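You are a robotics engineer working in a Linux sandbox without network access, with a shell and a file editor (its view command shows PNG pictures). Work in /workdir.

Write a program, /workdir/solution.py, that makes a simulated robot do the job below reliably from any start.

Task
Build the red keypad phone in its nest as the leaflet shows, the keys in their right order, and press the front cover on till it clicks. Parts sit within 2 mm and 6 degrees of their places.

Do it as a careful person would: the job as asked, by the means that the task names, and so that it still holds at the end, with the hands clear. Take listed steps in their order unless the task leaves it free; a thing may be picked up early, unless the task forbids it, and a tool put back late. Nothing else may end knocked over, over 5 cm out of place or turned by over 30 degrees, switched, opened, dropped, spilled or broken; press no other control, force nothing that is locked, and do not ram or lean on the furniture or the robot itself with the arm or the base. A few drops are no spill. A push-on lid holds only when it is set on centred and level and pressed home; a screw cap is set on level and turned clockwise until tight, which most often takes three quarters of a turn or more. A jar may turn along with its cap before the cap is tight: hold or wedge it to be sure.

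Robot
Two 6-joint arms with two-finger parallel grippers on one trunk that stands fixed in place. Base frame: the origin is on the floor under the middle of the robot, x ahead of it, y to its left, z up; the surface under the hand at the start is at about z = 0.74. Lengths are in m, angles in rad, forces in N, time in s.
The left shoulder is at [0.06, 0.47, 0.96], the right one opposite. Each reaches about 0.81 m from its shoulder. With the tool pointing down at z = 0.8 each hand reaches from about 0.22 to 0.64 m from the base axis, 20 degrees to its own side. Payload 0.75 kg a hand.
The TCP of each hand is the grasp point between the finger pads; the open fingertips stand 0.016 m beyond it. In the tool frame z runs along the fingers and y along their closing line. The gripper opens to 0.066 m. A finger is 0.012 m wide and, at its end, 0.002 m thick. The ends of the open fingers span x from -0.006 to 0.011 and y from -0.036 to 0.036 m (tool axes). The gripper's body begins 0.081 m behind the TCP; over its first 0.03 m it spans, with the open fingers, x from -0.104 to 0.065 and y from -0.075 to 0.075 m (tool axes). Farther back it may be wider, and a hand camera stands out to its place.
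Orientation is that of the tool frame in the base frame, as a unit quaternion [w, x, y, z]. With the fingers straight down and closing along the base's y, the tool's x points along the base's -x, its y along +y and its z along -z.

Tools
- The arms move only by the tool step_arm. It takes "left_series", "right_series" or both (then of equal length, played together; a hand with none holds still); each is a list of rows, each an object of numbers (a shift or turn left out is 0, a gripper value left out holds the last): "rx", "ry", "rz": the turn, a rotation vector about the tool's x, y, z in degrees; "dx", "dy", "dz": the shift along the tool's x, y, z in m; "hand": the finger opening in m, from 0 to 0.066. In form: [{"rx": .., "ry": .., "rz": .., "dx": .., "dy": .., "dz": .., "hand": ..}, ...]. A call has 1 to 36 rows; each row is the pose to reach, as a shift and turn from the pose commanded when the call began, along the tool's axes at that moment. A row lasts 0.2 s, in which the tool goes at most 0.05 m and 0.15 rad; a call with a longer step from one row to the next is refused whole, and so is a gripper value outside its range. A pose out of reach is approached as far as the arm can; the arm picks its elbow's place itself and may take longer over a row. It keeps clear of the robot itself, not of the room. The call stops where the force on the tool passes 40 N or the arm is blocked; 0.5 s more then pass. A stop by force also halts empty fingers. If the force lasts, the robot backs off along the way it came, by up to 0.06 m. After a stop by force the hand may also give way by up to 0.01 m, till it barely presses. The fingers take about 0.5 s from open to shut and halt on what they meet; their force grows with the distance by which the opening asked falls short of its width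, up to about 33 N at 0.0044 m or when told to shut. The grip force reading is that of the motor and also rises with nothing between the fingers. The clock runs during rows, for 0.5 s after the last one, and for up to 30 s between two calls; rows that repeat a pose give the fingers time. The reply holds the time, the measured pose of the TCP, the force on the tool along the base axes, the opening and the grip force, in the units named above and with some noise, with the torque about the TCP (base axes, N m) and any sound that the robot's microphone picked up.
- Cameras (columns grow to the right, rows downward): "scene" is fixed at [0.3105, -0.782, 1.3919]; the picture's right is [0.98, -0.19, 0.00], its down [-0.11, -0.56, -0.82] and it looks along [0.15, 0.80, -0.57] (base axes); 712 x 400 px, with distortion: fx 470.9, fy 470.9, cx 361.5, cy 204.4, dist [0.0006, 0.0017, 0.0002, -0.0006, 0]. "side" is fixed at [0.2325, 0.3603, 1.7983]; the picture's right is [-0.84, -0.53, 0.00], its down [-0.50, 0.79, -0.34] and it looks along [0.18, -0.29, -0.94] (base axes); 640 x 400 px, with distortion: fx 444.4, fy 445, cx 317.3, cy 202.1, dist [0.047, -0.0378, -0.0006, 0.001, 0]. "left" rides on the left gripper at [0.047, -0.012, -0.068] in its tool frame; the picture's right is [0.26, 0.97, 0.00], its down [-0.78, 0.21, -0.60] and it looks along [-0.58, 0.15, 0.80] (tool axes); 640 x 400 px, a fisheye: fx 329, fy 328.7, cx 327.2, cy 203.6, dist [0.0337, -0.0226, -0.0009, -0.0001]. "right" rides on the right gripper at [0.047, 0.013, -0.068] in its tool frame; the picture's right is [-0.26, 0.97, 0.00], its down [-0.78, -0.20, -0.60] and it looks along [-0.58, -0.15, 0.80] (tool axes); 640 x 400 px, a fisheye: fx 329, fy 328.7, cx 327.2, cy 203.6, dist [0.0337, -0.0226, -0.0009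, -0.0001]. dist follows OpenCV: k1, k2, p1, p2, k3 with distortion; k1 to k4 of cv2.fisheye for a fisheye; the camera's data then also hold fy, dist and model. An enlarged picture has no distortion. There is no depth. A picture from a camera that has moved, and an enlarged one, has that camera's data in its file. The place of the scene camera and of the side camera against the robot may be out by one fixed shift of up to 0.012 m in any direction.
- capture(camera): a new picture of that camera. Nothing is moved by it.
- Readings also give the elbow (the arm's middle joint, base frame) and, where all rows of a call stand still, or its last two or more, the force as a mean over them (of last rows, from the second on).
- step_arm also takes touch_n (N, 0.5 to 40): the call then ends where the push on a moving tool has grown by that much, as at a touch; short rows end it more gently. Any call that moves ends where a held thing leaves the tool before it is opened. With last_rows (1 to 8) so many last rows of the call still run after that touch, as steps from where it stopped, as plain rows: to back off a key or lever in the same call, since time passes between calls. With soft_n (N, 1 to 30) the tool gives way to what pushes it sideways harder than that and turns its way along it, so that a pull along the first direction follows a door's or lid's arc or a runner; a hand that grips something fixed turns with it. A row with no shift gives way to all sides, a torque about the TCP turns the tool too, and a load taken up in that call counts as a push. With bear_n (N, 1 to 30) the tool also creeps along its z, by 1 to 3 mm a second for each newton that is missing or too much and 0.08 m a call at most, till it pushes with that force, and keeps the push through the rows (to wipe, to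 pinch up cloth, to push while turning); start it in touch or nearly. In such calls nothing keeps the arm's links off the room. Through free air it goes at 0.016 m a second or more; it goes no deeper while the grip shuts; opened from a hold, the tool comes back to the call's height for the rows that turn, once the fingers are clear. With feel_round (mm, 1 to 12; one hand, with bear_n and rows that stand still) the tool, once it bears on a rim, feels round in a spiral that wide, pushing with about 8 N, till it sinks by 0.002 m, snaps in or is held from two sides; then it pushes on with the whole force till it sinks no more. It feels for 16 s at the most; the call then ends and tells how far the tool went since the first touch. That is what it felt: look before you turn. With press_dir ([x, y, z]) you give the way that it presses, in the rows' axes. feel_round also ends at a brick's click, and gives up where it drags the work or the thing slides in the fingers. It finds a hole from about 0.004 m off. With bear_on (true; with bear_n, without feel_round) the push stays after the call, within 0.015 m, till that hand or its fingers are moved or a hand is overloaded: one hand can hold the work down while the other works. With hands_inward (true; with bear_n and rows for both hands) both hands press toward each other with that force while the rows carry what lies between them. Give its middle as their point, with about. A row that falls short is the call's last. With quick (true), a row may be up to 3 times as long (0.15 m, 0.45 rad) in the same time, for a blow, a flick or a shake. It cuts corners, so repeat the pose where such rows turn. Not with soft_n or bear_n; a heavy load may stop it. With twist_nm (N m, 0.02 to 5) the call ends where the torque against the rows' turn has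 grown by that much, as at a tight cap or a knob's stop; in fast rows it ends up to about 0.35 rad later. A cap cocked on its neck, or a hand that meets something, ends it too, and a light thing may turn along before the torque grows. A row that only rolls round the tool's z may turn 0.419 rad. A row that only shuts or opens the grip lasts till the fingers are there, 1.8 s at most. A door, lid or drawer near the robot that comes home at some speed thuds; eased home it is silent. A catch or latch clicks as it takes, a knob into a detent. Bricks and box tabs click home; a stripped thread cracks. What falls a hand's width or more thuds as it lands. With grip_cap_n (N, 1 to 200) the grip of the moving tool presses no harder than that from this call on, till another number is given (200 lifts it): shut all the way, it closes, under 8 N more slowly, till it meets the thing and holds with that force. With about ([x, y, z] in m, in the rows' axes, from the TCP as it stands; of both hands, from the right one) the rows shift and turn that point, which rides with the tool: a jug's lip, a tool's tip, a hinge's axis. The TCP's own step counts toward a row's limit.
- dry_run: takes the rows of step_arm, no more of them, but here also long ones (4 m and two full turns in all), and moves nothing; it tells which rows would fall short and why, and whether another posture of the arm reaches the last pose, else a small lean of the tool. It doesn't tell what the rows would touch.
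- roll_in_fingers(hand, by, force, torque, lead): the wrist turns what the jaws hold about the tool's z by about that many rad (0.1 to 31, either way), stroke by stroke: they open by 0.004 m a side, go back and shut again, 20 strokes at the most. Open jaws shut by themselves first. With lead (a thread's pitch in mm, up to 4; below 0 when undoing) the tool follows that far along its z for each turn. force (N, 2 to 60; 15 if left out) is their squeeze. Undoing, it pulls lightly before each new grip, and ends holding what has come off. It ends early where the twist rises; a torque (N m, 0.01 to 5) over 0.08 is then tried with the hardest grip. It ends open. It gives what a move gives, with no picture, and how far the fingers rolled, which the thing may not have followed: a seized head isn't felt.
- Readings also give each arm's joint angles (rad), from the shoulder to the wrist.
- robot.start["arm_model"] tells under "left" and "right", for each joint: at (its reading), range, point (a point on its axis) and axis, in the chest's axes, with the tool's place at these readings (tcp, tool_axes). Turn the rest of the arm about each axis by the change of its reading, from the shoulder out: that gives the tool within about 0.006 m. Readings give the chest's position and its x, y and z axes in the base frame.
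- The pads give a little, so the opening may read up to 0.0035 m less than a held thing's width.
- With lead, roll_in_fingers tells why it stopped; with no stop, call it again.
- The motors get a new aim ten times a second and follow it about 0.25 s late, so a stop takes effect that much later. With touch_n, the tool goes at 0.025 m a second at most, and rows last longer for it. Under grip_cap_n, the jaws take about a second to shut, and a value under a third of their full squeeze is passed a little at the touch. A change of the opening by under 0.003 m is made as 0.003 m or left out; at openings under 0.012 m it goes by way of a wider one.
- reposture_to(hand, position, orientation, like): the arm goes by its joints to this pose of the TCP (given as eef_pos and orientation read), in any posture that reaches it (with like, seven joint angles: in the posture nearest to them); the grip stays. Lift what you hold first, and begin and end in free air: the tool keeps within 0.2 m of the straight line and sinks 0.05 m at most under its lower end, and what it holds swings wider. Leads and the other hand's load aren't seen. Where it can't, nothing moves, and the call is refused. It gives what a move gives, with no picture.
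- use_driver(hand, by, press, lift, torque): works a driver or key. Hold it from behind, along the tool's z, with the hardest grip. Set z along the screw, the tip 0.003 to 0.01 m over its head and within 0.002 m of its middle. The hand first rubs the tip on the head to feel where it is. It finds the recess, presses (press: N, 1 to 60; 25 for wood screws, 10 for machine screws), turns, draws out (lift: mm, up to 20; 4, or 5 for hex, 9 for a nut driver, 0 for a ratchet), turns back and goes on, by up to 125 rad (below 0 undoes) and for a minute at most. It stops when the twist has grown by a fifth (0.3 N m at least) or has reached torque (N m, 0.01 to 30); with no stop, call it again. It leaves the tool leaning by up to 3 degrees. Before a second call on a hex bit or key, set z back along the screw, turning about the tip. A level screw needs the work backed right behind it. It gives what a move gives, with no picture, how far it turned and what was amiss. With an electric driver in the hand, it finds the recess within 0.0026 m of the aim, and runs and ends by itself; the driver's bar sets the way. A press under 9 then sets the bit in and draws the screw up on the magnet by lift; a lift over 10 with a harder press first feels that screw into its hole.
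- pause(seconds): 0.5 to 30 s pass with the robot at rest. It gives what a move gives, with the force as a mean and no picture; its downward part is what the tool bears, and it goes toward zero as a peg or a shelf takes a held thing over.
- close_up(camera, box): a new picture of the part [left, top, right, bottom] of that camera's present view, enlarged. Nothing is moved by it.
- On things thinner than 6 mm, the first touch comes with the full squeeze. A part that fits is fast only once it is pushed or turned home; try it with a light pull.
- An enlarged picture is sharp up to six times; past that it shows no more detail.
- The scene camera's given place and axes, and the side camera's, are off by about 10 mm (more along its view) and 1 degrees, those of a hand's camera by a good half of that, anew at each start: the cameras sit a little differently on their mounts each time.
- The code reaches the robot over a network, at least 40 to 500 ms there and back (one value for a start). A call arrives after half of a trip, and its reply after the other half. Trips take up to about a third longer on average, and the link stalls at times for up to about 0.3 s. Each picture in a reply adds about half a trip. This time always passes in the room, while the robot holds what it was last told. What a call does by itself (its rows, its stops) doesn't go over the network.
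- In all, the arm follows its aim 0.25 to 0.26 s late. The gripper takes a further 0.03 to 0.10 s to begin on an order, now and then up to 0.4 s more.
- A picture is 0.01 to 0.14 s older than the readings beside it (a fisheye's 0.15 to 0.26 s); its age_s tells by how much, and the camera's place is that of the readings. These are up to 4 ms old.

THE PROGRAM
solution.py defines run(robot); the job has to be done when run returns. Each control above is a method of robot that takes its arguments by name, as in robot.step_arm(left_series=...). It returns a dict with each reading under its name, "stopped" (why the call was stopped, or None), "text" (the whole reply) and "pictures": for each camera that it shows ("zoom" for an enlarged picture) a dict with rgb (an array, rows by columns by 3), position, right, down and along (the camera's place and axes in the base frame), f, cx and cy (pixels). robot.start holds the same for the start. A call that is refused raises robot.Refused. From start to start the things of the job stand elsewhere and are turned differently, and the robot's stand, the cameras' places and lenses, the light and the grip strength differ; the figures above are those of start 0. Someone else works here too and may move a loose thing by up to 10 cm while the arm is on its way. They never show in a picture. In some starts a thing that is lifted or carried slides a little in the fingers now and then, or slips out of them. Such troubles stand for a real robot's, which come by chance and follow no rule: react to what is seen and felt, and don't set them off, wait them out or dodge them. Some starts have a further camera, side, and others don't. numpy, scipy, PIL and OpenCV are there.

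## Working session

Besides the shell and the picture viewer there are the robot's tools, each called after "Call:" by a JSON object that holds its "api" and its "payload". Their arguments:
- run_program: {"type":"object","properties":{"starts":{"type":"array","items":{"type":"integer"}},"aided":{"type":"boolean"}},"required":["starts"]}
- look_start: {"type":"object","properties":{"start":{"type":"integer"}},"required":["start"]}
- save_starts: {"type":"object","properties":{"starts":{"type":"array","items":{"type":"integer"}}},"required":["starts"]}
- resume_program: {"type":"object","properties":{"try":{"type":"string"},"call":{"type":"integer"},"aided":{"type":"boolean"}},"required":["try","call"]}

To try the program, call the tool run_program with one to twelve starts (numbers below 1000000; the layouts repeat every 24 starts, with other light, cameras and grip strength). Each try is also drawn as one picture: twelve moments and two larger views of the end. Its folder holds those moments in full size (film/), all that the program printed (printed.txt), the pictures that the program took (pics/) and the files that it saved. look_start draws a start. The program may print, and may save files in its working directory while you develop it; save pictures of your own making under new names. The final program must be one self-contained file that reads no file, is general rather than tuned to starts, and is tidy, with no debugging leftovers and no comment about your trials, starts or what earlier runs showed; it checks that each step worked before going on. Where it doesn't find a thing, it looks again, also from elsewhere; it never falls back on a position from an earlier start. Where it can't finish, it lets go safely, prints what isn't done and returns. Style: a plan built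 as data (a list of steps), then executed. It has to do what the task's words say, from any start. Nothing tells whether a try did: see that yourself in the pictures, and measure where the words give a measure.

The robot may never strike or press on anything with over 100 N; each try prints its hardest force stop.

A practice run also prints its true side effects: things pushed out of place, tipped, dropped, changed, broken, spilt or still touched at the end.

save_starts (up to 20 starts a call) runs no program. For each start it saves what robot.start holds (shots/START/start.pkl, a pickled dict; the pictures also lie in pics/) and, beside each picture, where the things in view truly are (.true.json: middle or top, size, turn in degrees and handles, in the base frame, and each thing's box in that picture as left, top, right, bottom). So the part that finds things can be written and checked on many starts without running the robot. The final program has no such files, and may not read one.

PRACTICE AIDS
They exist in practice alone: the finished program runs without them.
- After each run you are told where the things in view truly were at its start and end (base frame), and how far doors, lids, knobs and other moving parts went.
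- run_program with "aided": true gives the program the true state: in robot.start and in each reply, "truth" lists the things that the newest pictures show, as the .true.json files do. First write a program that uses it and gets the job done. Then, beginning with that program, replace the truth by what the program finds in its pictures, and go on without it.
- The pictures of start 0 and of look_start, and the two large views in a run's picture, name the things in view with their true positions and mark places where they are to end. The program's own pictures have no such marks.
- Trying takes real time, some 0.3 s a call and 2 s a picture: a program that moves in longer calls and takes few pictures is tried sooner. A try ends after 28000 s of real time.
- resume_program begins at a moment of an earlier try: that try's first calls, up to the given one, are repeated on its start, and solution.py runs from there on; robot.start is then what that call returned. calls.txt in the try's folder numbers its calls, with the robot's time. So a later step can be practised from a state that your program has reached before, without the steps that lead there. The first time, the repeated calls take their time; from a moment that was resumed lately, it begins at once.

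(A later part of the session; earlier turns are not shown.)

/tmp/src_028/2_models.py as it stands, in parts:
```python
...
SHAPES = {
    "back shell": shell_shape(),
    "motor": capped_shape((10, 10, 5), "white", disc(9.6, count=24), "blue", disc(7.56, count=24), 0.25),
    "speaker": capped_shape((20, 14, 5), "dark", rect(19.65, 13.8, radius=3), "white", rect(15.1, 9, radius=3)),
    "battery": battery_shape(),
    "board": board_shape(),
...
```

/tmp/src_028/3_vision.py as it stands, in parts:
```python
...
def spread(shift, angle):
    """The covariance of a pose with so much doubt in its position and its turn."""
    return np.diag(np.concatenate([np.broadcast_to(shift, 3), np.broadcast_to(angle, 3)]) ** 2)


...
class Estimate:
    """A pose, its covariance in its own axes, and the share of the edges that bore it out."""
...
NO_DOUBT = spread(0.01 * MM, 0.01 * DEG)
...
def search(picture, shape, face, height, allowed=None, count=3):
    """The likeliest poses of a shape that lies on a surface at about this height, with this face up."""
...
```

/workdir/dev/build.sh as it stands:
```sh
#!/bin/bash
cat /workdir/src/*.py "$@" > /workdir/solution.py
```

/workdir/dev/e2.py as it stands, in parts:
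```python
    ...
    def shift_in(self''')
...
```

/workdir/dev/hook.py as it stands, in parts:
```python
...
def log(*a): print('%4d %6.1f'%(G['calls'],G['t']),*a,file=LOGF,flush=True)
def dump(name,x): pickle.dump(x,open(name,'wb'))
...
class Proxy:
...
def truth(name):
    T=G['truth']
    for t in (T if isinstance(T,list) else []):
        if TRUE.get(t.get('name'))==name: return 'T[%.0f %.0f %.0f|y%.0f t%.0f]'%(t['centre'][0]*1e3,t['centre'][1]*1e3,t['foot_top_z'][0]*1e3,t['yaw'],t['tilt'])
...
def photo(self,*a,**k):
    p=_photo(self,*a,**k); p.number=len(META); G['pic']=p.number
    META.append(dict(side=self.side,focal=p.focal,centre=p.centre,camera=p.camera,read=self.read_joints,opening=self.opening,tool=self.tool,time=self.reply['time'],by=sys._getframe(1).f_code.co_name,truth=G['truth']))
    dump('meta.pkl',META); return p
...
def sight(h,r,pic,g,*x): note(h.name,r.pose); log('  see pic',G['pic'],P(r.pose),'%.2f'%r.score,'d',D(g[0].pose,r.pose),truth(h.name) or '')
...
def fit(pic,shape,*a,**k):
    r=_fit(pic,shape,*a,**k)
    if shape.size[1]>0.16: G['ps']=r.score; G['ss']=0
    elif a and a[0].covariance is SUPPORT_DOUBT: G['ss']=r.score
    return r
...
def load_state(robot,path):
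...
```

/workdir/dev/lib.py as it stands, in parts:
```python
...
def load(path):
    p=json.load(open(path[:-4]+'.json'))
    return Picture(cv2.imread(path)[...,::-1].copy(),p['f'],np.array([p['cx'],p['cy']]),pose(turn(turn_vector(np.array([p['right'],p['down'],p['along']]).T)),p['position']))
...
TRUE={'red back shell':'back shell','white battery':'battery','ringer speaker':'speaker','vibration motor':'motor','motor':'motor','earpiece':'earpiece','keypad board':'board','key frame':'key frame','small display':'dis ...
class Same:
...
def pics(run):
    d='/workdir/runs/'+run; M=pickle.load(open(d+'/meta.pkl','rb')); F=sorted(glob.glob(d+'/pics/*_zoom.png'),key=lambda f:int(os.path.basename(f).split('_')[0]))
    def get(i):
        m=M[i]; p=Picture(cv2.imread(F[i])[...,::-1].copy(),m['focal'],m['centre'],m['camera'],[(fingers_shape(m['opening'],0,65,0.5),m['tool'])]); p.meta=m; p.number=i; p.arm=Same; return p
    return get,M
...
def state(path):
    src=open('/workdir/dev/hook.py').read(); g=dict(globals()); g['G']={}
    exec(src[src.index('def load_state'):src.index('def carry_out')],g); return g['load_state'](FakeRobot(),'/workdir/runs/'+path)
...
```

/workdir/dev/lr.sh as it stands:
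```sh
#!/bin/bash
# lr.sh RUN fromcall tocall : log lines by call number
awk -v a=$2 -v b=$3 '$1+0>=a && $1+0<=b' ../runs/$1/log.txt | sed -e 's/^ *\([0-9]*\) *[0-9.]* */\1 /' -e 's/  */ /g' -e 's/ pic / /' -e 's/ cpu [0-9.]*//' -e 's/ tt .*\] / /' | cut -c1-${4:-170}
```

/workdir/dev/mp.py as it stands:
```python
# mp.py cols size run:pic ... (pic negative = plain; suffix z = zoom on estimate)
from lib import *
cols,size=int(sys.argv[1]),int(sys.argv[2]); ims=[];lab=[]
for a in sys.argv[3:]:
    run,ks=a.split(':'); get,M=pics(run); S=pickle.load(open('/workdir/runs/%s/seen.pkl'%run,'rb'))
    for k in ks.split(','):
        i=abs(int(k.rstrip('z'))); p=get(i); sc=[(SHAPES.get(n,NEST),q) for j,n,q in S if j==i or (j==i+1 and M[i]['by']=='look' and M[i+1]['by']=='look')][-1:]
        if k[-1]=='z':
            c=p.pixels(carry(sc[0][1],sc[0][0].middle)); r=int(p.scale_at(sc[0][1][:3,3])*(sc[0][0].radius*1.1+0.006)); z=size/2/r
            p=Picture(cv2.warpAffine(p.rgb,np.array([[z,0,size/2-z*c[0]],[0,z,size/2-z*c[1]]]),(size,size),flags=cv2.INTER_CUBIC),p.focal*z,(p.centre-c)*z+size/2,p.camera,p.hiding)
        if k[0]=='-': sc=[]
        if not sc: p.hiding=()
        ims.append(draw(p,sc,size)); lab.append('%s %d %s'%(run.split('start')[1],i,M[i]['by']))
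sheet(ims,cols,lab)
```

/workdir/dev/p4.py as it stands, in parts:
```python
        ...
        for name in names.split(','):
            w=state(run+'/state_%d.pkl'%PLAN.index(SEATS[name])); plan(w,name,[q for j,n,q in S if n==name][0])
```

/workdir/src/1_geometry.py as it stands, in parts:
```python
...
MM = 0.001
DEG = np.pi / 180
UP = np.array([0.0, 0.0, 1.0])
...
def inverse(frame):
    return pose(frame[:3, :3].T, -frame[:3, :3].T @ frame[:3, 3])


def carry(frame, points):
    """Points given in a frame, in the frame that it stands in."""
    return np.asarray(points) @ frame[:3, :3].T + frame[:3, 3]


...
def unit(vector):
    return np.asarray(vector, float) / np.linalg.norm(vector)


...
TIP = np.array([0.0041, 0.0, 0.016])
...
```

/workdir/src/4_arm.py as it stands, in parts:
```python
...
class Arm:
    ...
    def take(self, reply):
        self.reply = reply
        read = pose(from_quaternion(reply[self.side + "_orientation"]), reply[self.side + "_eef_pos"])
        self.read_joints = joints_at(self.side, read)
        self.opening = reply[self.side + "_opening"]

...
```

```bash
cd /workdir && sed -n '/^def frame_shape/,/^SIX/p;/^def row_shape/,/^UNSEEN_TIP/p;/^SHAPES = /,$p;/^def display_shape/,/^def frame_shape/p' src/2_models.py | cut -c1-160
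cd dev; export OMP_NUM_THREADS=1 OPENBLAS_NUM_THREADS=1
cat > holds.py <<'E'
from lib import *
import re
def holds(run):
    """(part, step, hover pic, lift pic, [phone pics], hover pose, lift pose)"""
    S={(i,n):p for i,n,p in pickle.load(open('/workdir/runs/%s/seen.pkl'%run,'rb'))[::-1]}
    out=[];cur=None
    for l in open('/workdir/runs/%s/log.txt'%run):
        if m:=re.search(r'===== (\d+) (.*) \(',l): k,part=int(m[1]),m[2]
        elif ' plan ' in l: cur=dict(part=part,k=k,see=[],phone=[],held=False,call=int(l.split()[0])); out.append(cur)
        elif cur is None: continue
        elif (m:=re.search(r'see pic (\d+)',l)) and not cur['held']: cur['see'].append((int(m[1]),S.get((int(m[1]),part))))
        elif 'as held' in l: cur['held']=True
        elif m:=re.search(r'phone pic (\d+)',l): cur['phone'].append(int(m[1]))
        elif m:=re.search(r'TROUBLE in sight.*pic (\d+)',l):
            if cur['held']: cur['phone'].append(int(m[1]))
            else: cur['see'].append((int(m[1]),None))
        elif m:=re.search(r'grip 0.0 -> ([\d.]+)',l): cur.setdefault('opening',float(m[1]))
    return out
def true_pose(meta,name):
    for t in meta['truth'] or []:
        if TRUE.get(t.get('name'))==name: return t
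E
cat > h1.py <<'E'
from holds import *
res=[]
for s in sys.argv[1:]:
    run='028_start'+s; get,M=pics(run)
    for h in holds(run):
        if len(h['see'])<2 or h['see'][1][1] is None or not h['phone']: continue
        name=h['part']; sh=SHAPES[name]; i,pl=h['see'][1]; held=inverse(M[i]['tool'])@pl
        w=state(run+'/state_%d.pkl'%h['k'])
        a=get(i); s0=fit(a,sh,Estimate(pl,NO_DOUBT),(),NO_DOUBT).score
        for j in h['phone']:
            p=get(j); g=M[j]['tool']@held; shift=w.shift_in(p,name,g); behind=[(w.phone,shift@w.nest)]
            u=fit(p,sh,Estimate(g,NO_DOUBT),behind,NO_DOUBT)
            t=fit(p,sh,Estimate(g,spread(1.2*MM,0.3*DEG)),behind,NO_DOUBT)
            mid=sh.middle+UP*sh.size[2]/2
            cam=inverse(p.camera); A,B=carry(cam@g,mid),carry(cam@t.pose,mid); ray=unit(A); dep=(B-A)@ray; lat=np.linalg.norm(B-A-dep*ray)
            T0,T1=true_pose(M[i],name),true_pose(M[j],name)
            res.append((s,name,j,s0,u.score,t.score,lat*1e3,dep*1e3,(M[j]['tool'][:3,:3].T@(carry(t.pose,mid)-carry(g,mid)))*1e3,h['phone'].index(j),(M[j]['opening']-M[i]['opening'])*1e3))
pickle.dump(res,open('/tmp/h1_%s.pkl'%sys.argv[1],'wb'))
E
(python h1.py 0 1 2 3 4 5 & python h1.py 6 7 8 9 10 11; wait); python - <<'E'
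import pickle,numpy as np
R=pickle.load(open('/tmp/h1_0.pkl','rb'))+pickle.load(open('/tmp/h1_6.pkl','rb'))
names=sorted({r[1] for r in R})
for n in names:
    a=np.array([r[3:8] for r in R if r[1]==n]); print('%-12s n%3d s0 %.2f unch %.2f (min %.2f) slid %.2f | lat med %.2f max %.2f | depth med %.2f sd %.2f max %.2f'%(n,len(a),*np.median(a[:,:2],0),a[:,1].min(),np.median(a[:,2]),np.median(a[:,3]),a[:,3].max(),np.median(a[:,4]),a[:,4].std(),np.abs(a[:,4]).max()))
for r in R:
    if r[6]>0.4: print(r[0],r[1],r[2],'s %.2f %.2f %.2f lat %.2f dep %.2f'%r[3:8],r[8].round(1),r[9],'%.1f'%r[10])
E
```

```text
def display_shape():
    return Shape((42, 34, 3.5), [
        Slab("white", 0, 3.5, rect(41.75, 33.75, radius=0.6)),
        print_on("navy", 3.5, span(-19.35, 19.35, -10.85, 15.4)),
        print_on("yellow", 3.5, span(-8.45, 8.45, -16.45, -12.3))])


def frame_shape():
def frame_shape():
    return Shape((49, 64, 2.4), [
        Slab("dark", 0, 2.4, span(-24.65, 24.65, -32, -24.15), (disc(3.2, 21, -29, 12), disc(3.2, -21, -29, 12)), shade=1.3),
        *(Slab("dark", 0, 2.4, span(a * 20.85, a * 24.65, -24.15, 32), (), span(a * 22, a * 24.65, -24.15, 32), 1.2)
          for a in (1, -1)),
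        *(Slab("dark", 0, 2.4, rect(41.8, 1.05, 0, -13.57 + 11.02 * k)) for k in range(4)),
        Slab("dark", 0, 2.4, span(-20.9, 20.9, 29.95, 32))])


SIX = (1.3, 1.5, 0.85, 2.2, 0.1, 2.4, -0.95, 1.9, -1.45, 0.5, -1.45, -0.9, -1, -2.1, 0, -2.48,
def row_shape(keys):
    top = 6.2
    slabs = [Slab("white", 0, 3, rect(41, 9, radius=1.2))]
    for x, key in zip((-14, 0, 14), keys):
        slabs.append(Slab("white", 3, top, rect(13, 9, x, 0, 1.5)))
        if key in KEY_GROUNDS:
            slabs.append(print_on(KEY_GROUNDS[key], top, rect(11.6, 7.55, x, 0, 0.8), shade=1.25))
        width, strokes = GLYPHS[key]
        slabs += [print_on("white" if key in KEY_GROUNDS else "dark", top, stroke(line, width) + (x, 0), trust=0.7)
                  for line in strokes]
    return Shape((41, 9, top), slabs, lettered=keys[0] not in KEY_GROUNDS)


def capped_shape(size, colour, outline, cap_colour, cap, trust=1.0):
    return Shape(size, [Slab(colour, 0, size[2], outline, trust=trust), print_on(cap_colour, size[2], cap)])


UNSEEN_TIP = 1.2
SHAPES = {
    "back shell": shell_shape(),
    "motor": capped_shape((10, 10, 5), "white", disc(9.6, count=24), "blue", disc(7.56, count=24), 0.25),
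    "speaker": capped_shape((20, 14, 5), "dark", rect(19.65, 13.8, radius=3), "white", rect(15.1, 9, radius=3)),
    "battery": battery_shape(),
    "board": board_shape(),
    "earpiece": capped_shape((14, 6, 3.5), "dark", rect(13.6, 5.7, radius=1), "yellow", rect(12.7, 4.9, radius=0.6)),
    "display": display_shape(),
    "key frame": frame_shape(),
    "call row": row_shape(("call", "OK", "end")),
    "row 123": row_shape("123"),
    "row 456": row_shape("456"),
    "row 789": row_shape("789"),
    "row *0#": row_shape("*0#"),
    "front cover": cover_shape()}
back shell   n 24 s0 0.80 unch 0.77 (min 0.09) slid 0.77 | lat med 0.04 max 1.15 | depth med 0.05 sd 0.62 max 2.51
battery      n 22 s0 0.96 unch 0.94 (min 0.86) slid 0.95 | lat med 0.02 max 0.04 | depth med -0.05 sd 0.09 max 0.19
board        n 27 s0 0.82 unch 0.83 (min 0.28) slid 0.84 | lat med 0.03 max 0.53 | depth med 0.05 sd 0.79 max 2.57
call row     n 19 s0 0.78 unch 0.60 (min 0.15) slid 0.67 | lat med 0.05 max 0.68 | depth med -0.11 sd 0.50 max 1.16
display      n 22 s0 0.93 unch 0.88 (min 0.66) slid 0.90 | lat med 0.05 max 0.12 | depth med -0.04 sd 0.25 max 0.66
earpiece     n 22 s0 0.95 unch 0.86 (min 0.55) slid 0.91 | lat med 0.13 max 0.27 | depth med -0.40 sd 0.44 max 0.91
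front cover  n 12 s0 0.75 unch 0.67 (min 0.03) slid 0.71 | lat med 0.07 max 1.41 | depth med -0.02 sd 1.28 max 3.94
key frame    n 18 s0 0.84 unch 0.71 (min 0.24) slid 0.73 | lat med 0.06 max 0.83 | depth med 0.03 sd 1.08 max 2.85
motor        n 24 s0 0.81 unch 0.89 (min 0.71) slid 0.91 | lat med 0.05 max 0.21 | depth med -0.00 sd 0.20 max 0.42
row *0#      n 16 s0 0.76 unch 0.40 (min 0.06) slid 0.62 | lat med 0.34 max 0.77 | depth med -0.50 sd 0.96 max 2.22
row 123      n 25 s0 0.81 unch 0.50 (min 0.30) slid 0.50 | lat med 0.08 max 0.48 | depth med -0.54 sd 0.99 max 3.12
row 456      n 19 s0 0.63 unch 0.43 (min 0.04) slid 0.48 | lat med 0.11 max 1.15 | depth med -0.30 sd 0.90 max 3.49
row 789      n  9 s0 0.72 unch 0.52 (min 0.31) slid 0.56 | lat med 0.13 max 0.34 | depth med -0.71 sd 0.61 max 2.03
speaker      n 24 s0 0.95 unch 0.76 (min 0.54) slid 0.78 | lat med 0.08 max 0.11 | depth med -0.12 sd 0.26 max 0.62
3 back shell 45 s 0.82 0.09 0.28 lat 0.83 dep 0.51 [-0.9  0.4  0.2] 0 0.0
3 back shell 46 s 0.82 0.10 0.27 lat 0.86 dep -0.00 [-0.5  0.6 -0.2] 1 0.0
4 board 89 s 0.84 0.28 0.81 lat 0.41 dep 2.57 [-0.8 -0.   2.5] 0 0.0
4 key frame 117 s 0.81 0.32 0.74 lat 0.44 dep 2.44 [-1.  -0.1  2.3] 0 0.0
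4 key frame 118 s 0.81 0.34 0.69 lat 0.47 dep 2.25 [-1.  -0.1  2.1] 1 0.0
6 board 83 s 0.80 0.41 0.82 lat 0.51 dep 1.69 [-0.8 -0.1  1.6] 0 0.0
6 board 84 s 0.80 0.44 0.80 lat 0.53 dep 1.55 [-0.8 -0.2  1.4] 1 0.0
6 board 85 s 0.80 0.42 0.78 lat 0.50 dep 1.64 [-0.8 -0.1  1.5] 2 0.0
6 row 123 138 s 0.80 0.50 0.70 lat 0.48 dep 0.66 [-0.7 -0.1  0.4] 2 0.0
6 front cover 178 s 0.75 0.35 0.71 lat 0.54 dep -1.18 [ 0.5 -0.1 -1.2] 1 0.0
6 front cover 179 s 0.75 0.10 0.48 lat 0.80 dep -2.78 [ 0.8  0.1 -2.8] 2 0.0
6 front cover 180 s 0.75 0.03 0.30 lat 1.41 dep -3.94 [ 1.4 -0.2 -3.9] 3 0.0
9 back shell 48 s 0.76 0.23 0.43 lat 1.09 dep 2.51 [-1.1 -0.2  2.5] 0 0.0
9 back shell 49 s 0.76 0.34 0.43 lat 1.15 dep 1.92 [-1.   0.2  2. ] 1 0.0
9 key frame 114 s 0.81 0.27 0.65 lat 0.83 dep 2.85 [-1.4  0.1  2.6] 0 0.0
9 key frame 115 s 0.81 0.24 0.64 lat 0.77 dep 2.64 [-1.2  0.1  2.5] 1 0.0
9 call row 126 s 0.86 0.15 0.76 lat 0.68 dep 0.12 [ 0.5 -0.1  0.4] 0 0.0
9 call row 127 s 0.86 0.16 0.69 lat 0.68 dep 0.29 [ 0.5 -0.1  0.6] 1 0.0
9 row 456 152 s 0.77 0.49 0.67 lat 0.42 dep -3.49 [ 1.3 -1.  -3.1] 0 0.0
9 row 456 153 s 0.77 0.48 0.63 lat 0.45 dep -0.52 [-0.2 -0.1 -0.7] 1 0.0
9 row *0# 194 s 0.82 0.47 0.62 lat 0.40 dep -2.22 [ 1.2 -0.8 -1.7] 0 0.0
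9 row *0# 201 s 0.76 0.12 0.62 lat 0.52 dep -0.47 [-0.2  0.1 -0.7] 2 0.0
9 row *0# 202 s 0.76 0.06 0.58 lat 0.77 dep -0.87 [-0.2  0.  -1.1] 3 0.0
10 row 456 156 s 0.55 0.04 0.25 lat 1.15 dep 0.01 [-0.9 -0.5 -0.6] 2 0.0
10 row 456 157 s 0.55 0.07 0.19 lat 0.75 dep 0.50 [-0.8 -0.3  0. ] 3 0.0
```

```bash
cd /workdir/dev && export OMP_NUM_THREADS=1 OPENBLAS_NUM_THREADS=1; echo S2; ./lr.sh 028_start2 541 562 | grep -v '^[0-9]* > '; awk '$1>=545 && $1<=553' ../runs/028_start2/calls.log | cut -c1-170; echo S4; ./lr.sh 028_start4 296 312 | grep -v '^[0-9]* > '; echo S6; ./lr.sh 028_start6 1016 1190 | grep -v '^[0-9]* > '; python mp.py 4 400 028_start2:121,123 028_start4:76,78 028_start6:177,178,179,180
```

```text
S2
541 inspect call row True 120 [700.0 -143.1 740.5|y-88.6 t1.1] 0.80 T[701 -149 740|y-89 t0]
541 plan r~>top c24.5 w41 o60 lean-43 tip[-0.3 1.2 5.1] tool tilt 43 [370.0 40.0 741.7|y-90.0 t0.0]
544 see 121 [699.6 -143.3 740.4|y-88.5 t1.2] 0.82 d (0.20 -0.35 -0.08|-0.1 -0.2 0.0) T[701 -149 740|y-89 t0]
546 settle n 1 miss [-0.9 0.9 -0.9 0. 0.3 0.3]
550 settle n 3 miss [ 0.1 0.4 -0. 0. 0.2 -0.1]
551 grip 0.0 -> 0.0 F 26.0
551 TROUBLE in pick Trouble the fingers have missed the call row 121
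552 grip 5.3 -> 6.0 F 0.1
560 inspect call row True 123 [711.6 -118.2 740.5|y-85.4 t1.1] 0.79 T[713 -124 740|y-86 t0]
560 TROUBLE in best_move Trouble no hand can take the call row where it lies 123
562 END
 545  884.4 r follow   n4 aim [27.48, 66.2, 42.61, -12.47, 29.98, 26.0] r-a [0.11, 0.28, 1.21, 0.15, -0.05, -0.1] tip [700.8, -142.3, 756.8] F [-14.0, -7.5, 3.0]
 546  885.2 r settle   n1 aim [27.49, 66.44, 42.51, -12.63, 30.03, 26.34] r-a [0.08, 0.46, 0.97, -0.68, -0.08, 0.71] tip [701.9, -143.9, 754.4] F [-15.7, -8.3, 4.1]
 547  886.2 r follow   n2 aim [27.58, 67.39, 42.08, -12.6, 29.34, 26.31] r-a [-0.04, 0.4, 0.92, 0.18, 0.2, -0.2] tip [701.1, -142.5, 747.3] F [-14.7, -8.1, 4.3]
 548  887.1 r settle   n1 aim [27.58, 67.06, 42.56, -12.92, 29.49, 26.68] r-a [-0.04, 0.77, 0.18, 0.45, 0.46, -0.45] tip [701.3, -142.9, 747.7] F [-14.0, -7.6, 3.3]
 549  887.9 r settle   n1 aim [27.61, 67.29, 42.78, -13.02, 29.28, 26.78] r-a [-0.07, 0.49, 0.15, 0.21, 0.18, -0.4] tip [702.1, -142.8, 748.3] F [1.7, 1.1, 2.8]
 550  888.7 r settle   n1 aim [27.67, 66.99, 43.1, -13.1, 29.26, 26.86] r-a [-0.11, 0.81, 0.26, 0.02, -0.07, -0.21] tip [700.8, -143.4, 745.5] F [5.9, 3.4, 0.7]
 551  892.7 r grip     n2 aim [27.67, 66.99, 43.1, -13.1, 29.26, 26.86] r-a [-0.04, 0.83, 0.19, -0.16, 0.33, -0.04] tip [700.1, -143.6, 745.0] F [-8.7, -4.5, 2.1]
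 552  893.9 r grip     n2 aim [27.67, 66.99, 43.1, -13.1, 29.26, 26.86] r-a [-0.07, 0.78, 0.33, 0.31, 0.36, -0.16] tip [699.3, -143.6, 744.3] F [-11.2, -7.0, 2.3]
 553  895.1 r follow   n3 aim [27.59, 63.92, 43.1, -12.79, 29.54, 26.71] r-a [-0.01, 3.29, 0.24, 0.12, 0.31, 0.07] tip [701.0, -142.9, 751.4] F [5.1, 2.2, -4.7]
S4
296 inspect battery True 75 [572.2 331.6 743.3|y-101.0 t19.4] 0.84 T[577 325 740|y-101 t19]
296 plan l>seat c1.9 w34 o44 lean15 tip[0. 0. 3.1] tool tilt 15 [514.4 83.5 751.3|y-89.6 t0.2]
299 see 76 [572.4 331.5 743.5|y-100.8 t19.4] 0.83 d (0.16 0.16 0.15|0.3 -0.1 0.1) T[577 325 740|y-101 t19]
301 settle n 1 miss [-0.3 -0.5 0.4 -0.2 0.1 0.3]
302 land short 0.2 miss [-0.4 -0.4 -0.2 -0.2 -0.5 0.6] q [42.5 88.4]
303 grip 0.0 -> 0.0 F 4.3
303 TROUBLE in pick Trouble the fingers have missed the battery 76
304 grip 5.3 -> 6.5 F 2.4
312 inspect battery True 78 [571.8 328.2 737.6|y-89.6 t0.8] 0.79 T[576 322 740|y-90 t0]
312 plan l>seat c1.9 w50 o60 lean20 tip[0. 0. 3.5] tool tilt 20 [514.4 83.5 751.3|y-89.6 t0.2]
S6
1016 inspect front cover True 174 [631.8 -349.0 739.3|y1.0 t0.2] 0.57 T[629 -352 740|y1 t0]
1016 plan r>seat c9.1 w56 o66 lean35 tip[ -0. -54. 4.9] tool tilt 35 [535.4 30.3 757.3|y-89.6 t0.0]
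1020 see 175 [631.9 -349.1 739.7|y0.9 t0.5] 0.51 d (0.17 -0.13 0.37|-0.3 -0.2 -0.0) T[629 -352 740|y1 t0]
1041 settle n 20 miss [ 3.6 -0.2 5.9 -0.1 -0.8 -0.3]
1062 settle n 20 miss [ 1.1 2.2 1.8 0.1 -0.3 0. ]
1063 grip 0.0 -> 55.3 F 11.0
1066 see 176 [627.6 -350.3 765.7|y0.4 t1.1] 0.74 d (0.47 0.68 -0.14|0.7 1.0 -0.5) T[624 -354 766|y0 t0]
1066 as held r>seat c3.4 w56 o66 lean34 tip[ -0. -57.2 3.9] tool tilt 34 [535.4 30.3 757.3|y-89.6 t0.0] room 6.0
1072 see 177 [531.4 28.3 765.6|y-89.9 t0.4] 0.68 d (0.09 -0.01 0.04|0.1 -1.0 -0.1) T[531 26 764|y-90 t1]
1072 phone 177 (-0.22 0.16 0.17|-0.4 -0.3 -0.3) 0.69 0.00 part off (2.23 -4.22 8.07|0.5 -0.1 -0.1) T[531 26 764|y-90 t1]
1090 settle n 17 miss [ 1.8 2. 2.7 -0.3 -0.3 0. ]
1092 see 178 [533.7 28.8 759.0|y-89.7 t1.2] 0.75 d (-0.22 -0.04 1.27|1.0 1.1 0.2) T[533 26 758|y-90 t0]
1092 phone 178 (-0.44 0.37 0.11|-0.7 -0.6 -0.3) 0.70 0.00 part off (1.94 -2.10 1.56|1.0 1.7 0.2) T[533 26 758|y-90 t0]
1137 settle n 45 miss [ 1.9 2.2 3.9 -0.3 -0.4 0.2]
1139 see 179 [533.6 28.8 760.5|y-89.9 t4.0] 0.63 d (-0.28 -0.27 4.24|3.1 3.7 0.2) T[533 26 756|y-90 t3]
1139 phone 179 (0.08 0.66 0.79|0.5 -0.5 -0.4) 0.64 0.00 part off (1.42 -2.40 2.42|1.5 3.9 0.0) T[533 26 756|y-90 t3]
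1184 settle n 45 miss [ 2.4 3.1 3.3 -0.4 -0.3 0.1]
1186 see 180 [533.9 27.7 764.1|y-89.4 t6.4] 0.59 d (-0.51 0.29 6.29|4.3 4.7 0.4) T[533 25 757|y-90 t6]
1186 phone 180 (-0.66 0.24 0.92|-0.0 0.2 1.2) 0.58 0.78 part off (3.18 -1.82 5.86|4.5 4.4 -1.2) T[533 25 757|y-90 t6]
1188 !! step_arm None {'right hand out of reach, approached as far as the arm can': 'row 1 (row 1: joint 2 at its end (1 is at the shoulder); short by 0.01 m and 0.017 ra
1188 TROUBLE in settle Stopped the right arm stopped: out of reach 180
1189 grip 0.0 -> 55.4 F 12.4
```

```bash
cd /workdir/dev && awk '($1>=1005 && $1<=1026) || $1==1041 || ($1>=1063 && $1<=1075)|| $1==1137' ../runs/028_start6/calls.log | cut -c1-170; grep -c reposture ../runs/028_start6/calls.txt; awk '$1>=940 && $1<=1004' ../runs/028_start6/calls.log | grep ' r ' | tail -4 | cut -c1-170
```

```text
1007 1793.6 l go       n9 aim [-48.72, 42.35, 67.42, 10.41, 42.77, -135.54] r-a [0.1, 2.96, 0.77, -0.49, -0.08, 0.01] tip [487.5, 20.7, 813.2] F [-1.0, 2.0, -5.6]
1010 1803.2 l go       n21 aim [14.62, -32.96, 129.23, -1.4, 74.03, -89.44] r-a [-1.04, 1.15, -0.27, 0.36, -0.06, -1.03] tip [276.7, 518.4, 995.8] F [6.3, 1.2, 1.5]
1011 1808.6 r go       n22 aim [13.45, 39.65, 78.06, -0.15, 42.43, 111.41] r-a [-0.4, -0.22, 2.42, 0.66, -1.08, -0.95] tip [614.4, -331.0, 800.5] F [-11.0, -2.3, 2.9]
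1014 1817.5 r go       n30 aim [6.87, 37.3, 81.54, 10.03, 39.02, -138.85] r-a [-0.3, 2.34, 0.99, 0.93, -0.62, -0.94] tip [623.7, -377.7, 792.3] F [10.4, 1.9, -3.3]
1018 1831.1 r go       n33 aim [-6.66, 62.17, 44.96, 36.87, 79.75, 73.77] r-a [-0.47, 0.34, 1.46, 0.09, -0.09, -0.92] tip [632.2, -405.8, 772.5] F [-10.2, 1.6, 2.5]
1021 1834.7 r follow   n3 aim [-6.56, 64.0, 45.0, 36.58, 77.92, 72.99] r-a [-0.61, -0.15, 1.68, 0.46, -0.66, -1.32] tip [635.1, -407.4, 756.7] F [4.8, -1.2, 2.4]
1022 1835.7 r settle   n1 aim [-6.56, 64.23, 45.95, 36.73, 77.89, 72.92] r-a [-0.5, 0.14, 1.25, 0.33, -0.75, -1.27] tip [631.0, -406.0, 749.1] F [5.2, -1.2, 1.8]
1023 1836.8 r settle   n1 aim [-6.46, 63.82, 45.04, 36.59, 78.19, 73.02] r-a [-0.59, 0.55, 2.02, 0.52, -0.89, -1.1] tip [631.2, -405.6, 750.1] F [-16.3, 2.4, 2.4]
1024 1837.9 r settle   n1 aim [-6.36, 64.16, 44.94, 36.51, 78.29, 73.12] r-a [-0.62, 0.15, 2.24, 0.59, -1.07, -1.26] tip [631.0, -404.9, 749.9] F [-16.5, 2.5, 3.1]
1025 1839.0 r settle   n1 aim [-6.26, 64.48, 44.84, 36.42, 78.39, 73.22] r-a [-0.65, -0.12, 2.24, 0.5, -1.12, -1.54] tip [630.9, -404.8, 749.6] F [-7.8, 0.2, 2.2]
1026 1840.0 r settle   n1 aim [-6.16, 64.3, 44.74, 36.38, 78.49, 73.32] r-a [-0.59, 0.13, 2.3, 0.44, -1.18, -1.27] tip [630.4, -403.4, 749.0] F [-16.1, 1.9, 3.9]
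1041 1856.0 r settle   n1 aim [-6.4, 64.16, 43.94, 36.18, 79.26, 73.92] r-a [-0.32, 1.04, 1.97, 0.51, -0.89, -1.36] tip [629.2, -402.9, 747.1] F [10.3, -0.8, -0.2]
1063 1880.7 r grip     n2 aim [-6.54, 64.62, 43.69, 36.16, 78.43, 73.54] r-a [-0.36, 0.95, 2.11, 0.47, -1.08, -1.28] tip [632.2, -405.6, 743.2] F [-5.1, 0.8, 0.3]
1064 1882.6 r follow   n5 aim [-6.9, 59.28, 46.81, 36.15, 79.59, 73.93] r-a [-0.26, 2.27, 1.97, 0.4, -1.31, -1.29] tip [628.6, -407.6, 769.1] F [17.7, -1.2, -5.3]
1069 1901.2 r go       n69 aim [58.6, 61.02, 43.44, -32.72, 61.26, -107.56] r-a [0.39, -1.35, 4.45, -0.65, -1.93, 1.69] tip [474.4, 29.3, 792.4] F [-9.5, -15.7, 2.8]
1070 1902.8 r follow   n4 aim [58.6, 63.13, 43.38, -33.12, 60.05, -106.56] r-a [0.38, -1.08, 3.99, -0.63, -1.69, 1.84] tip [473.7, 28.1, 770.3] F [-8.9, -14.1, 2.9]
1073 1906.6 r follow   n3 aim [58.38, 63.32, 43.55, -32.45, 59.3, -106.45] r-a [0.38, -1.16, 4.41, -1.03, -1.86, 1.82] tip [474.0, 27.3, 765.5] F [-9.2, -13.2, 2.7]
1074 1907.7 r settle   n1 aim [58.38, 63.48, 43.52, -32.5, 59.18, -106.36] r-a [0.32, -0.98, 3.81, -0.81, -1.58, 1.7] tip [475.0, 28.0, 765.2] F [-9.1, -14.2, 2.7]
1075 1908.8 r settle   n1 aim [58.28, 63.58, 43.42, -32.4, 59.28, -106.46] r-a [0.23, -0.78, 3.48, -0.54, -1.74, 1.31] tip [476.3, 28.1, 763.8] F [-9.5, -16.0, 1.7]
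1137 1975.4 r settle   n1 aim [58.27, 66.5, 37.85, -29.68, 63.92, -110.22] r-a [0.06, -1.11, 3.56, -0.87, -2.13, 1.85] tip [476.9, 28.7, 761.3] F [3.1, 4.6, 4.3]
3
1000 1775.8 r grip     n2 aim [51.6, 67.23, 31.24, -7.2, 66.31, -123.1] r-a [-0.4, -1.24, 3.64, 0.1, -2.34, -0.19] tip [488.5, 28.0, 765.7] F [8.3, 11.1, 0.0]
1001 1777.3 r follow   n3 aim [51.2, 62.18, 34.54, -7.1, 63.88, -123.29] r-a [0.01, 1.56, 3.18, -0.02, -1.75, 0.17] tip [488.7, 29.2, 775.6] F [13.8, 17.9, -2.8]
1002 1779.1 r follow   n5 aim [51.21, 58.45, 35.44, -6.69, 65.87, -123.89] r-a [-0.01, 1.03, 4.23, -0.36, -2.61, 0.66] tip [488.6, 28.7, 810.6] F [11.9, 14.9, -3.0]
1003 1784.6 r go       n23 aim [-15.33, -32.94, 129.07, 1.59, 75.83, -85.67] r-a [-1.85, 0.65, 0.9, 0.63, -1.24, -2.3] tip [271.8, -533.4, 991.7] F [6.5, -1.4, 2.4]
```

View /workdir/dev/v.png

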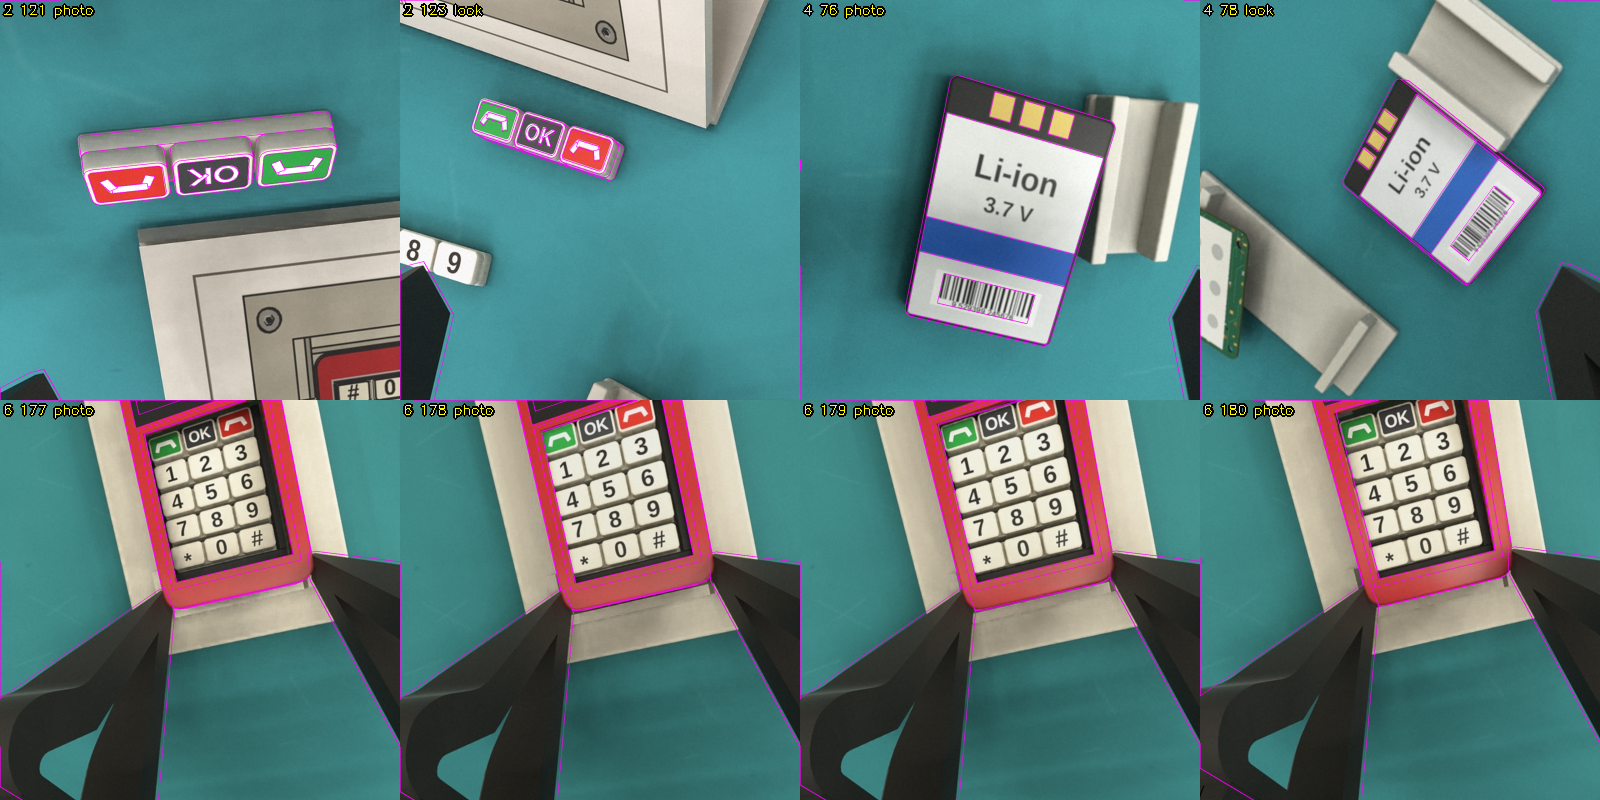

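```bash
cd /workdir/dev && grep ' r ' ../runs/028_start6/calls.log | awk '$4=="go" || NR%9==0' | awk '$1>380 && $1<900' | sed -e 's/tip.*//' -e 's/  */ /g' | cut -c1-130 | head -40
cat > x6.py <<'E'
def run(robot):
    robot=Proxy(robot); G['text']=1
    w=load_state(robot,'/workdir/runs/028_start11/state_9.pkl'); a=w.arms['left']; a.take(robot.pause(seconds=0.5))
    a.aim=np.array([-68.68, 57.91, 57.88, 37.43, 41.66, 108.83])*DEG
    p=a.photo(carry(a.tool,TIP),0.035); print(truth('row 123'),a.opening)
    for o in (0.047,0.044):
        r=robot.step_arm(left_series=[{'hand':o}]); a.take(r); print(o,r['stopped'],a.opening,r['left_force'],r['left_grasp_force'])
    p=a.photo(carry(a.tool,TIP),0.035); print(truth('row 123'))
    r=robot.step_arm(left_series=[{'hand':0}]*2,grip_cap_n=14); a.take(r); print(r['text'][:600])
    p=a.photo(carry(a.tool,TIP),0.035); print(truth('row 123'))
E
./build.sh hook.py x6.py
```

```text
 394 760.0 r go n22 aim [44.93, 60.46, 53.1, -55.44, 47.89, -118.28] r-a [-0.4, 0.67, 0.62, 0.6, 0.06, -0.15] 
 397 765.0 r go n11 aim [30.76, 54.81, 54.92, 3.34, 38.4, -133.25] r-a [0.04, -0.26, 2.28, -0.26, -0.57, 0.03] 
 400 772.9 r go n7 aim [39.96, 59.34, 51.06, -37.19, 43.24, -115.52] r-a [-0.03, 0.43, 0.89, 0.38, 0.42, -0.18] 
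 403 776.3 r follow n3 aim [40.14, 61.56, 50.52, -38.01, 41.95, -114.26] r-a [-0.11, 0.65, 0.2, 0.5, 1.12, -0.3] 
 411 789.9 r go n18 aim [63.99, 39.52, 85.31, -22.26, 35.47, -128.2] r-a [0.02, 0.02, 1.17, 0.19, 0.27, -0.01] 
 414 794.4 r relax n2 aim [64.02, 41.82, 85.26, -23.39, 33.31, -126.56] r-a [-0.02, 1.83, 0.21, 0.43, 0.28, -0.24] 
 418 805.0 r go n23 aim [-15.33, -32.94, 129.07, 1.59, 75.83, -85.67] r-a [0.11, 0.85, -0.3, -0.15, -0.03, -0.73] 
 472 900.3 r go n20 aim [38.67, 54.19, 50.88, 2.37, 54.96, 105.37] r-a [-0.22, -0.2, 1.92, 0.06, -0.06, -0.55] 
 475 905.5 r go n12 aim [22.95, 57.58, 55.98, 53.84, 56.11, 113.77] r-a [0.01, 0.25, 1.28, -0.55, 0.31, -0.06] 
 479 921.2 r go n43 aim [49.2, 59.36, 49.42, -34.22, 59.92, -125.77] r-a [0.01, 0.2, 1.05, 0.55, 0.4, -0.13] 
 483 927.2 r settle n1 aim [48.53, 59.13, 50.31, -34.42, 58.51, -125.26] r-a [0.12, 2.23, 0.18, 0.16, 0.06, -0.2] 
 491 942.9 r go n15 aim [61.36, 51.27, 61.74, -3.66, 42.03, -148.66] r-a [0.01, 0.27, 0.91, 0.02, 0.34, -0.18] 
 494 947.4 r relax n2 aim [61.34, 52.91, 61.92, -3.68, 40.03, -148.68] r-a [0.01, 2.04, 0.3, 0.12, 0.16, -0.07] 
 498 958.7 r go n25 aim [-15.33, -32.94, 129.07, 1.59, 75.83, -85.67] r-a [0.52, 1.11, -0.2, -0.13, -0.47, -0.09] 
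 550 1051.6 r go n21 aim [29.24, 46.22, 72.46, 0.77, 31.84, 119.19] r-a [-0.28, 0.42, 0.7, 0.21, 0.48, -0.42] 
 553 1057.0 r go n12 aim [22.09, 42.08, 82.65, 45.35, 21.72, 158.88] r-a [0.3, 2.94, -0.38, -1.1, 0.45, 0.66] 
 556 1067.7 r go n11 aim [22.57, 53.7, 56.86, 24.45, 51.55, 102.09] r-a [-0.12, 0.66, 0.45, 0.03, 0.06, 0.33] 
 560 1072.5 r follow n2 aim [22.02, 57.84, 54.56, 25.64, 49.71, 100.88] r-a [0.11, 0.21, 0.95, -0.01, 0.08, -0.1] 
 569 1082.2 r settle n1 aim [22.42, 58.69, 55.21, 25.41, 49.17, 100.7] r-a [-0.34, -0.67, 0.46, 0.53, 0.34, 0.11] 
 578 1092.0 r settle n1 aim [22.49, 58.9, 55.64, 25.47, 48.83, 100.44] r-a [-0.32, -0.93, 0.11, 0.14, 0.49, 0.27] 
 585 1105.1 r go n18 aim [47.3, 43.7, 80.86, 40.76, 36.12, 109.12] r-a [-0.08, 0.3, 1.09, 0.15, 0.03, -0.31] 
 589 1111.5 r grip n2 aim [47.2, 45.8, 80.85, 43.17, 34.5, 105.72] r-a [0.03, 1.85, 0.34, 0.1, 0.03, -0.24] 
 592 1119.2 r go n19 aim [-15.33, -32.94, 129.07, 1.28, 75.83, 85.88] r-a [0.15, 1.72, -0.46, 0.12, -0.38, 0.13] 
 655 1222.7 r go n20 aim [44.64, 47.01, 66.24, 3.28, 57.21, 88.99] r-a [-0.13, 0.05, 1.3, -0.02, 0.06, -0.01] 
 658 1230.5 r go n25 aim [43.48, 42.31, 72.28, -0.05, 51.67, -103.82] r-a [0.13, 3.01, -0.35, 0.04, 0.33, -0.03] 
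 661 1240.3 r go n19 aim [-15.33, -32.94, 129.07, 1.59, 75.83, -85.67] r-a [0.56, 1.27, -0.21, -0.25, -0.23, -0.02] 
 747 1363.8 r go n21 aim [29.89, 58.55, 56.18, -38.51, 29.19, -163.34] r-a [-0.07, 0.14, 1.7, -0.36, 0.06, 1.27] 
 750 1368.7 r go n10 aim [20.42, 64.89, 36.71, 10.39, 47.86, -146.37] r-a [0.28, 0.45, 1.05, -0.38, -0.38, -0.11] 
 754 1386.1 r go n42 aim [22.15, 61.58, 45.99, 6.89, 37.39, 157.44] r-a [-0.03, 0.02, 2.02, -0.32, -0.5, -0.01] 
 767 1416.3 r go n68 aim [66.54, 46.44, 70.15, -21.7, 67.54, -71.51] r-a [0.26, 0.22, 0.83, 0.09, 0.42, -0.05] 
 769 1419.7 r follow n4 aim [66.74, 50.44, 69.95, -21.83, 65.74, -70.94] r-a [-0.08, -0.06, 0.26, 0.11, -0.18, -0.06] 
 774 1430.3 r go n18 aim [57.67, 41.85, 71.02, 1.29, 66.89, 51.71] r-a [0.14, 2.67, 0.2, -0.19, -0.08, -0.32] 
 777 1436.3 r go n16 aim [56.21, 39.79, 75.05, -0.0, 62.45, -69.61] r-a [0.27, 2.84, -0.19, -0.15, 0.28, 0.78] 
 780 1446.7 r go n20 aim [-15.33, -32.94, 129.07, 1.59, 75.83, -69.31] r-a [0.51, 1.47, -0.45, -0.33, -0.19, 0.24] 
 827 1531.7 r go n18 aim [40.16, 33.7, 94.74, 1.86, 31.76, 106.99] r-a [-0.02, -0.03, 1.05, -0.06, 0.54, -0.1] 
 830 1539.9 r go n27 aim [37.87, 37.26, 85.9, 1.53, 44.98, -110.28] r-a [0.21, 0.37, 0.74, -0.05, -0.2, 0.2] 
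 833 1548.0 r go n8 aim [52.71, 47.14, 75.69, -39.12, 62.52, -69.97] r-a [-0.15, -0.18, 1.28, 0.46, 0.03, -0.5] 
 845 1565.5 r go n12 aim [56.32, 61.94, 40.9, -31.13, 58.81, -109.1] r-a [0.04, 0.08, 1.46, 0.36, 0.25, -0.27] 
 860 1585.4 r settle n1 aim [52.5, 58.99, 44.76, -17.03, 52.42, -115.07] r-a [0.17, 3.22, -0.35, 0.01, 0.55, -0.29] 
 869 1595.0 r settle n1 aim [52.66, 60.65, 44.34, -16.99, 52.57, -115.25] r-a [-0.1, 1.3, 0.25, 0.22, 0.09, 0.05] 
```

Call:
{"api": "resume_program", "payload": {"try": "028_start11", "call": 723, "aided": true}}

```text
start 11: the program ran to its end; ended at 1223 s after 10 calls; force stops 0; side effects: kp keys1 is still touched; picture: runs/029_start11/film.png
truly, at the start (base frame, m): red back shell middle [0.575, 0.204, 0.746], turned -87.0 degrees; white battery middle [0.623, 0.28, 0.749], turned -91.0 degrees; ringer speaker middle [0.49, 0.282, 0.753], turned -90.0 degrees; vibration motor middle [0.49, 0.332, 0.753], turned -90.0 degrees; keypad board middle [0.583, 0.359, 0.75], turned -79.0 degrees; small display middle [0.619, -0.039, 0.751], turned -81.0 degrees; earpiece middle [0.49, 0.383, 0.753], turned -90.0 degrees; key frame middle [0.491, -0.031, 0.75], turned -106.0 degrees; call key row middle [0.6, -0.181, 0.743], turned -88.0 degrees; key row one to three middle [0.384, -0.094, 0.743], turned -113.0 degrees; key row four to six middle [0.554, -0.197, 0.743], turned -107.0 degrees; key row seven to nine middle [0.606, -0.106, 0.751], turned -89.0 degrees; star key row middle [0.426, -0.066, 0.743], turned -85.0 degrees; red front cover middle [0.52, -0.321, 0.744], turned -115.0 degrees
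truly, at the end (base frame, m): red back shell middle [0.537, 0.077, 0.756], turned -90.0 degrees; white battery middle [0.517, 0.078, 0.754], turned -90.0 degrees; ringer speaker middle [0.569, 0.087, 0.754], turned -90.0 degrees; keypad board middle [0.535, 0.077, 0.759], turned -90.0 degrees; small display middle [0.563, 0.077, 0.76], turned -90.0 degrees; earpiece middle [0.588, 0.077, 0.76], turned -91.0 degrees; key frame middle [0.508, 0.077, 0.76], turned -90.0 degrees; call key row middle [0.533, 0.077, 0.762], turned -91.0 degrees; key row one to three middle [0.383, -0.094, 0.743], turned -113.0 degrees; key row four to six middle [0.554, -0.197, 0.743], turned -107.0 degrees; key row seven to nine middle [0.606, -0.106, 0.751], turned -89.0 degrees; star key row middle [0.426, -0.066, 0.743], turned -85.0 degrees; red front cover middle [0.52, -0.321, 0.744], turned -115.0 degrees; stubby screwdriver middle [0.33, -0.757, 0.756], turned -86.0 degrees; jaw screw middle [0.42, -0.745, 0.755], turned -90.0 degrees; jaw screw middle [0.42, -0.781, 0.755], turned -90.0 degrees
T[384 -94 740|y-113 t0] 0.0511
0.047 None 0.0472 [4.4, -7.9, -1.3] 0.3
0.044 None 0.0445 [0.8, -2.7, 0.2] 0.9
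T[384 -94 740|y-113 t0]
time: 1221.0
left_eef_pos: [0.3674, -0.0958, 0.7591]
left_orientation: [0.075, 0.937, -0.172, 0.295]
left_force: [-0.7, 3.8, 0.5]
left_mean force: [0.35, -0.5, 0.33]
left_torque: [-0.22, -0.05, -0.09]
left_opening: 0.0402
left_grasp_force: 11.6
left_joint angles: [1.199, 1.042, 0.0, 1.009, -0.653, 0.728, -1.892]
left_elbow: [0.1651, 0.2011, 1.0599]
right_eef_pos: [0.2723, -0.5217, 1.0112]
right_orientation: [0.056, -0.608, 0.79, -0.051]
right_force: [1.9, 0.6, -0.3]
right_mean force: [2.55, -0.51, -0.27]
right_torque: [-0.03, -0.04, 0.0]
right_opening: 0.0659
right_grasp_force: 0.1
right_joint
T[383 -94 740|y-113 t0]
```

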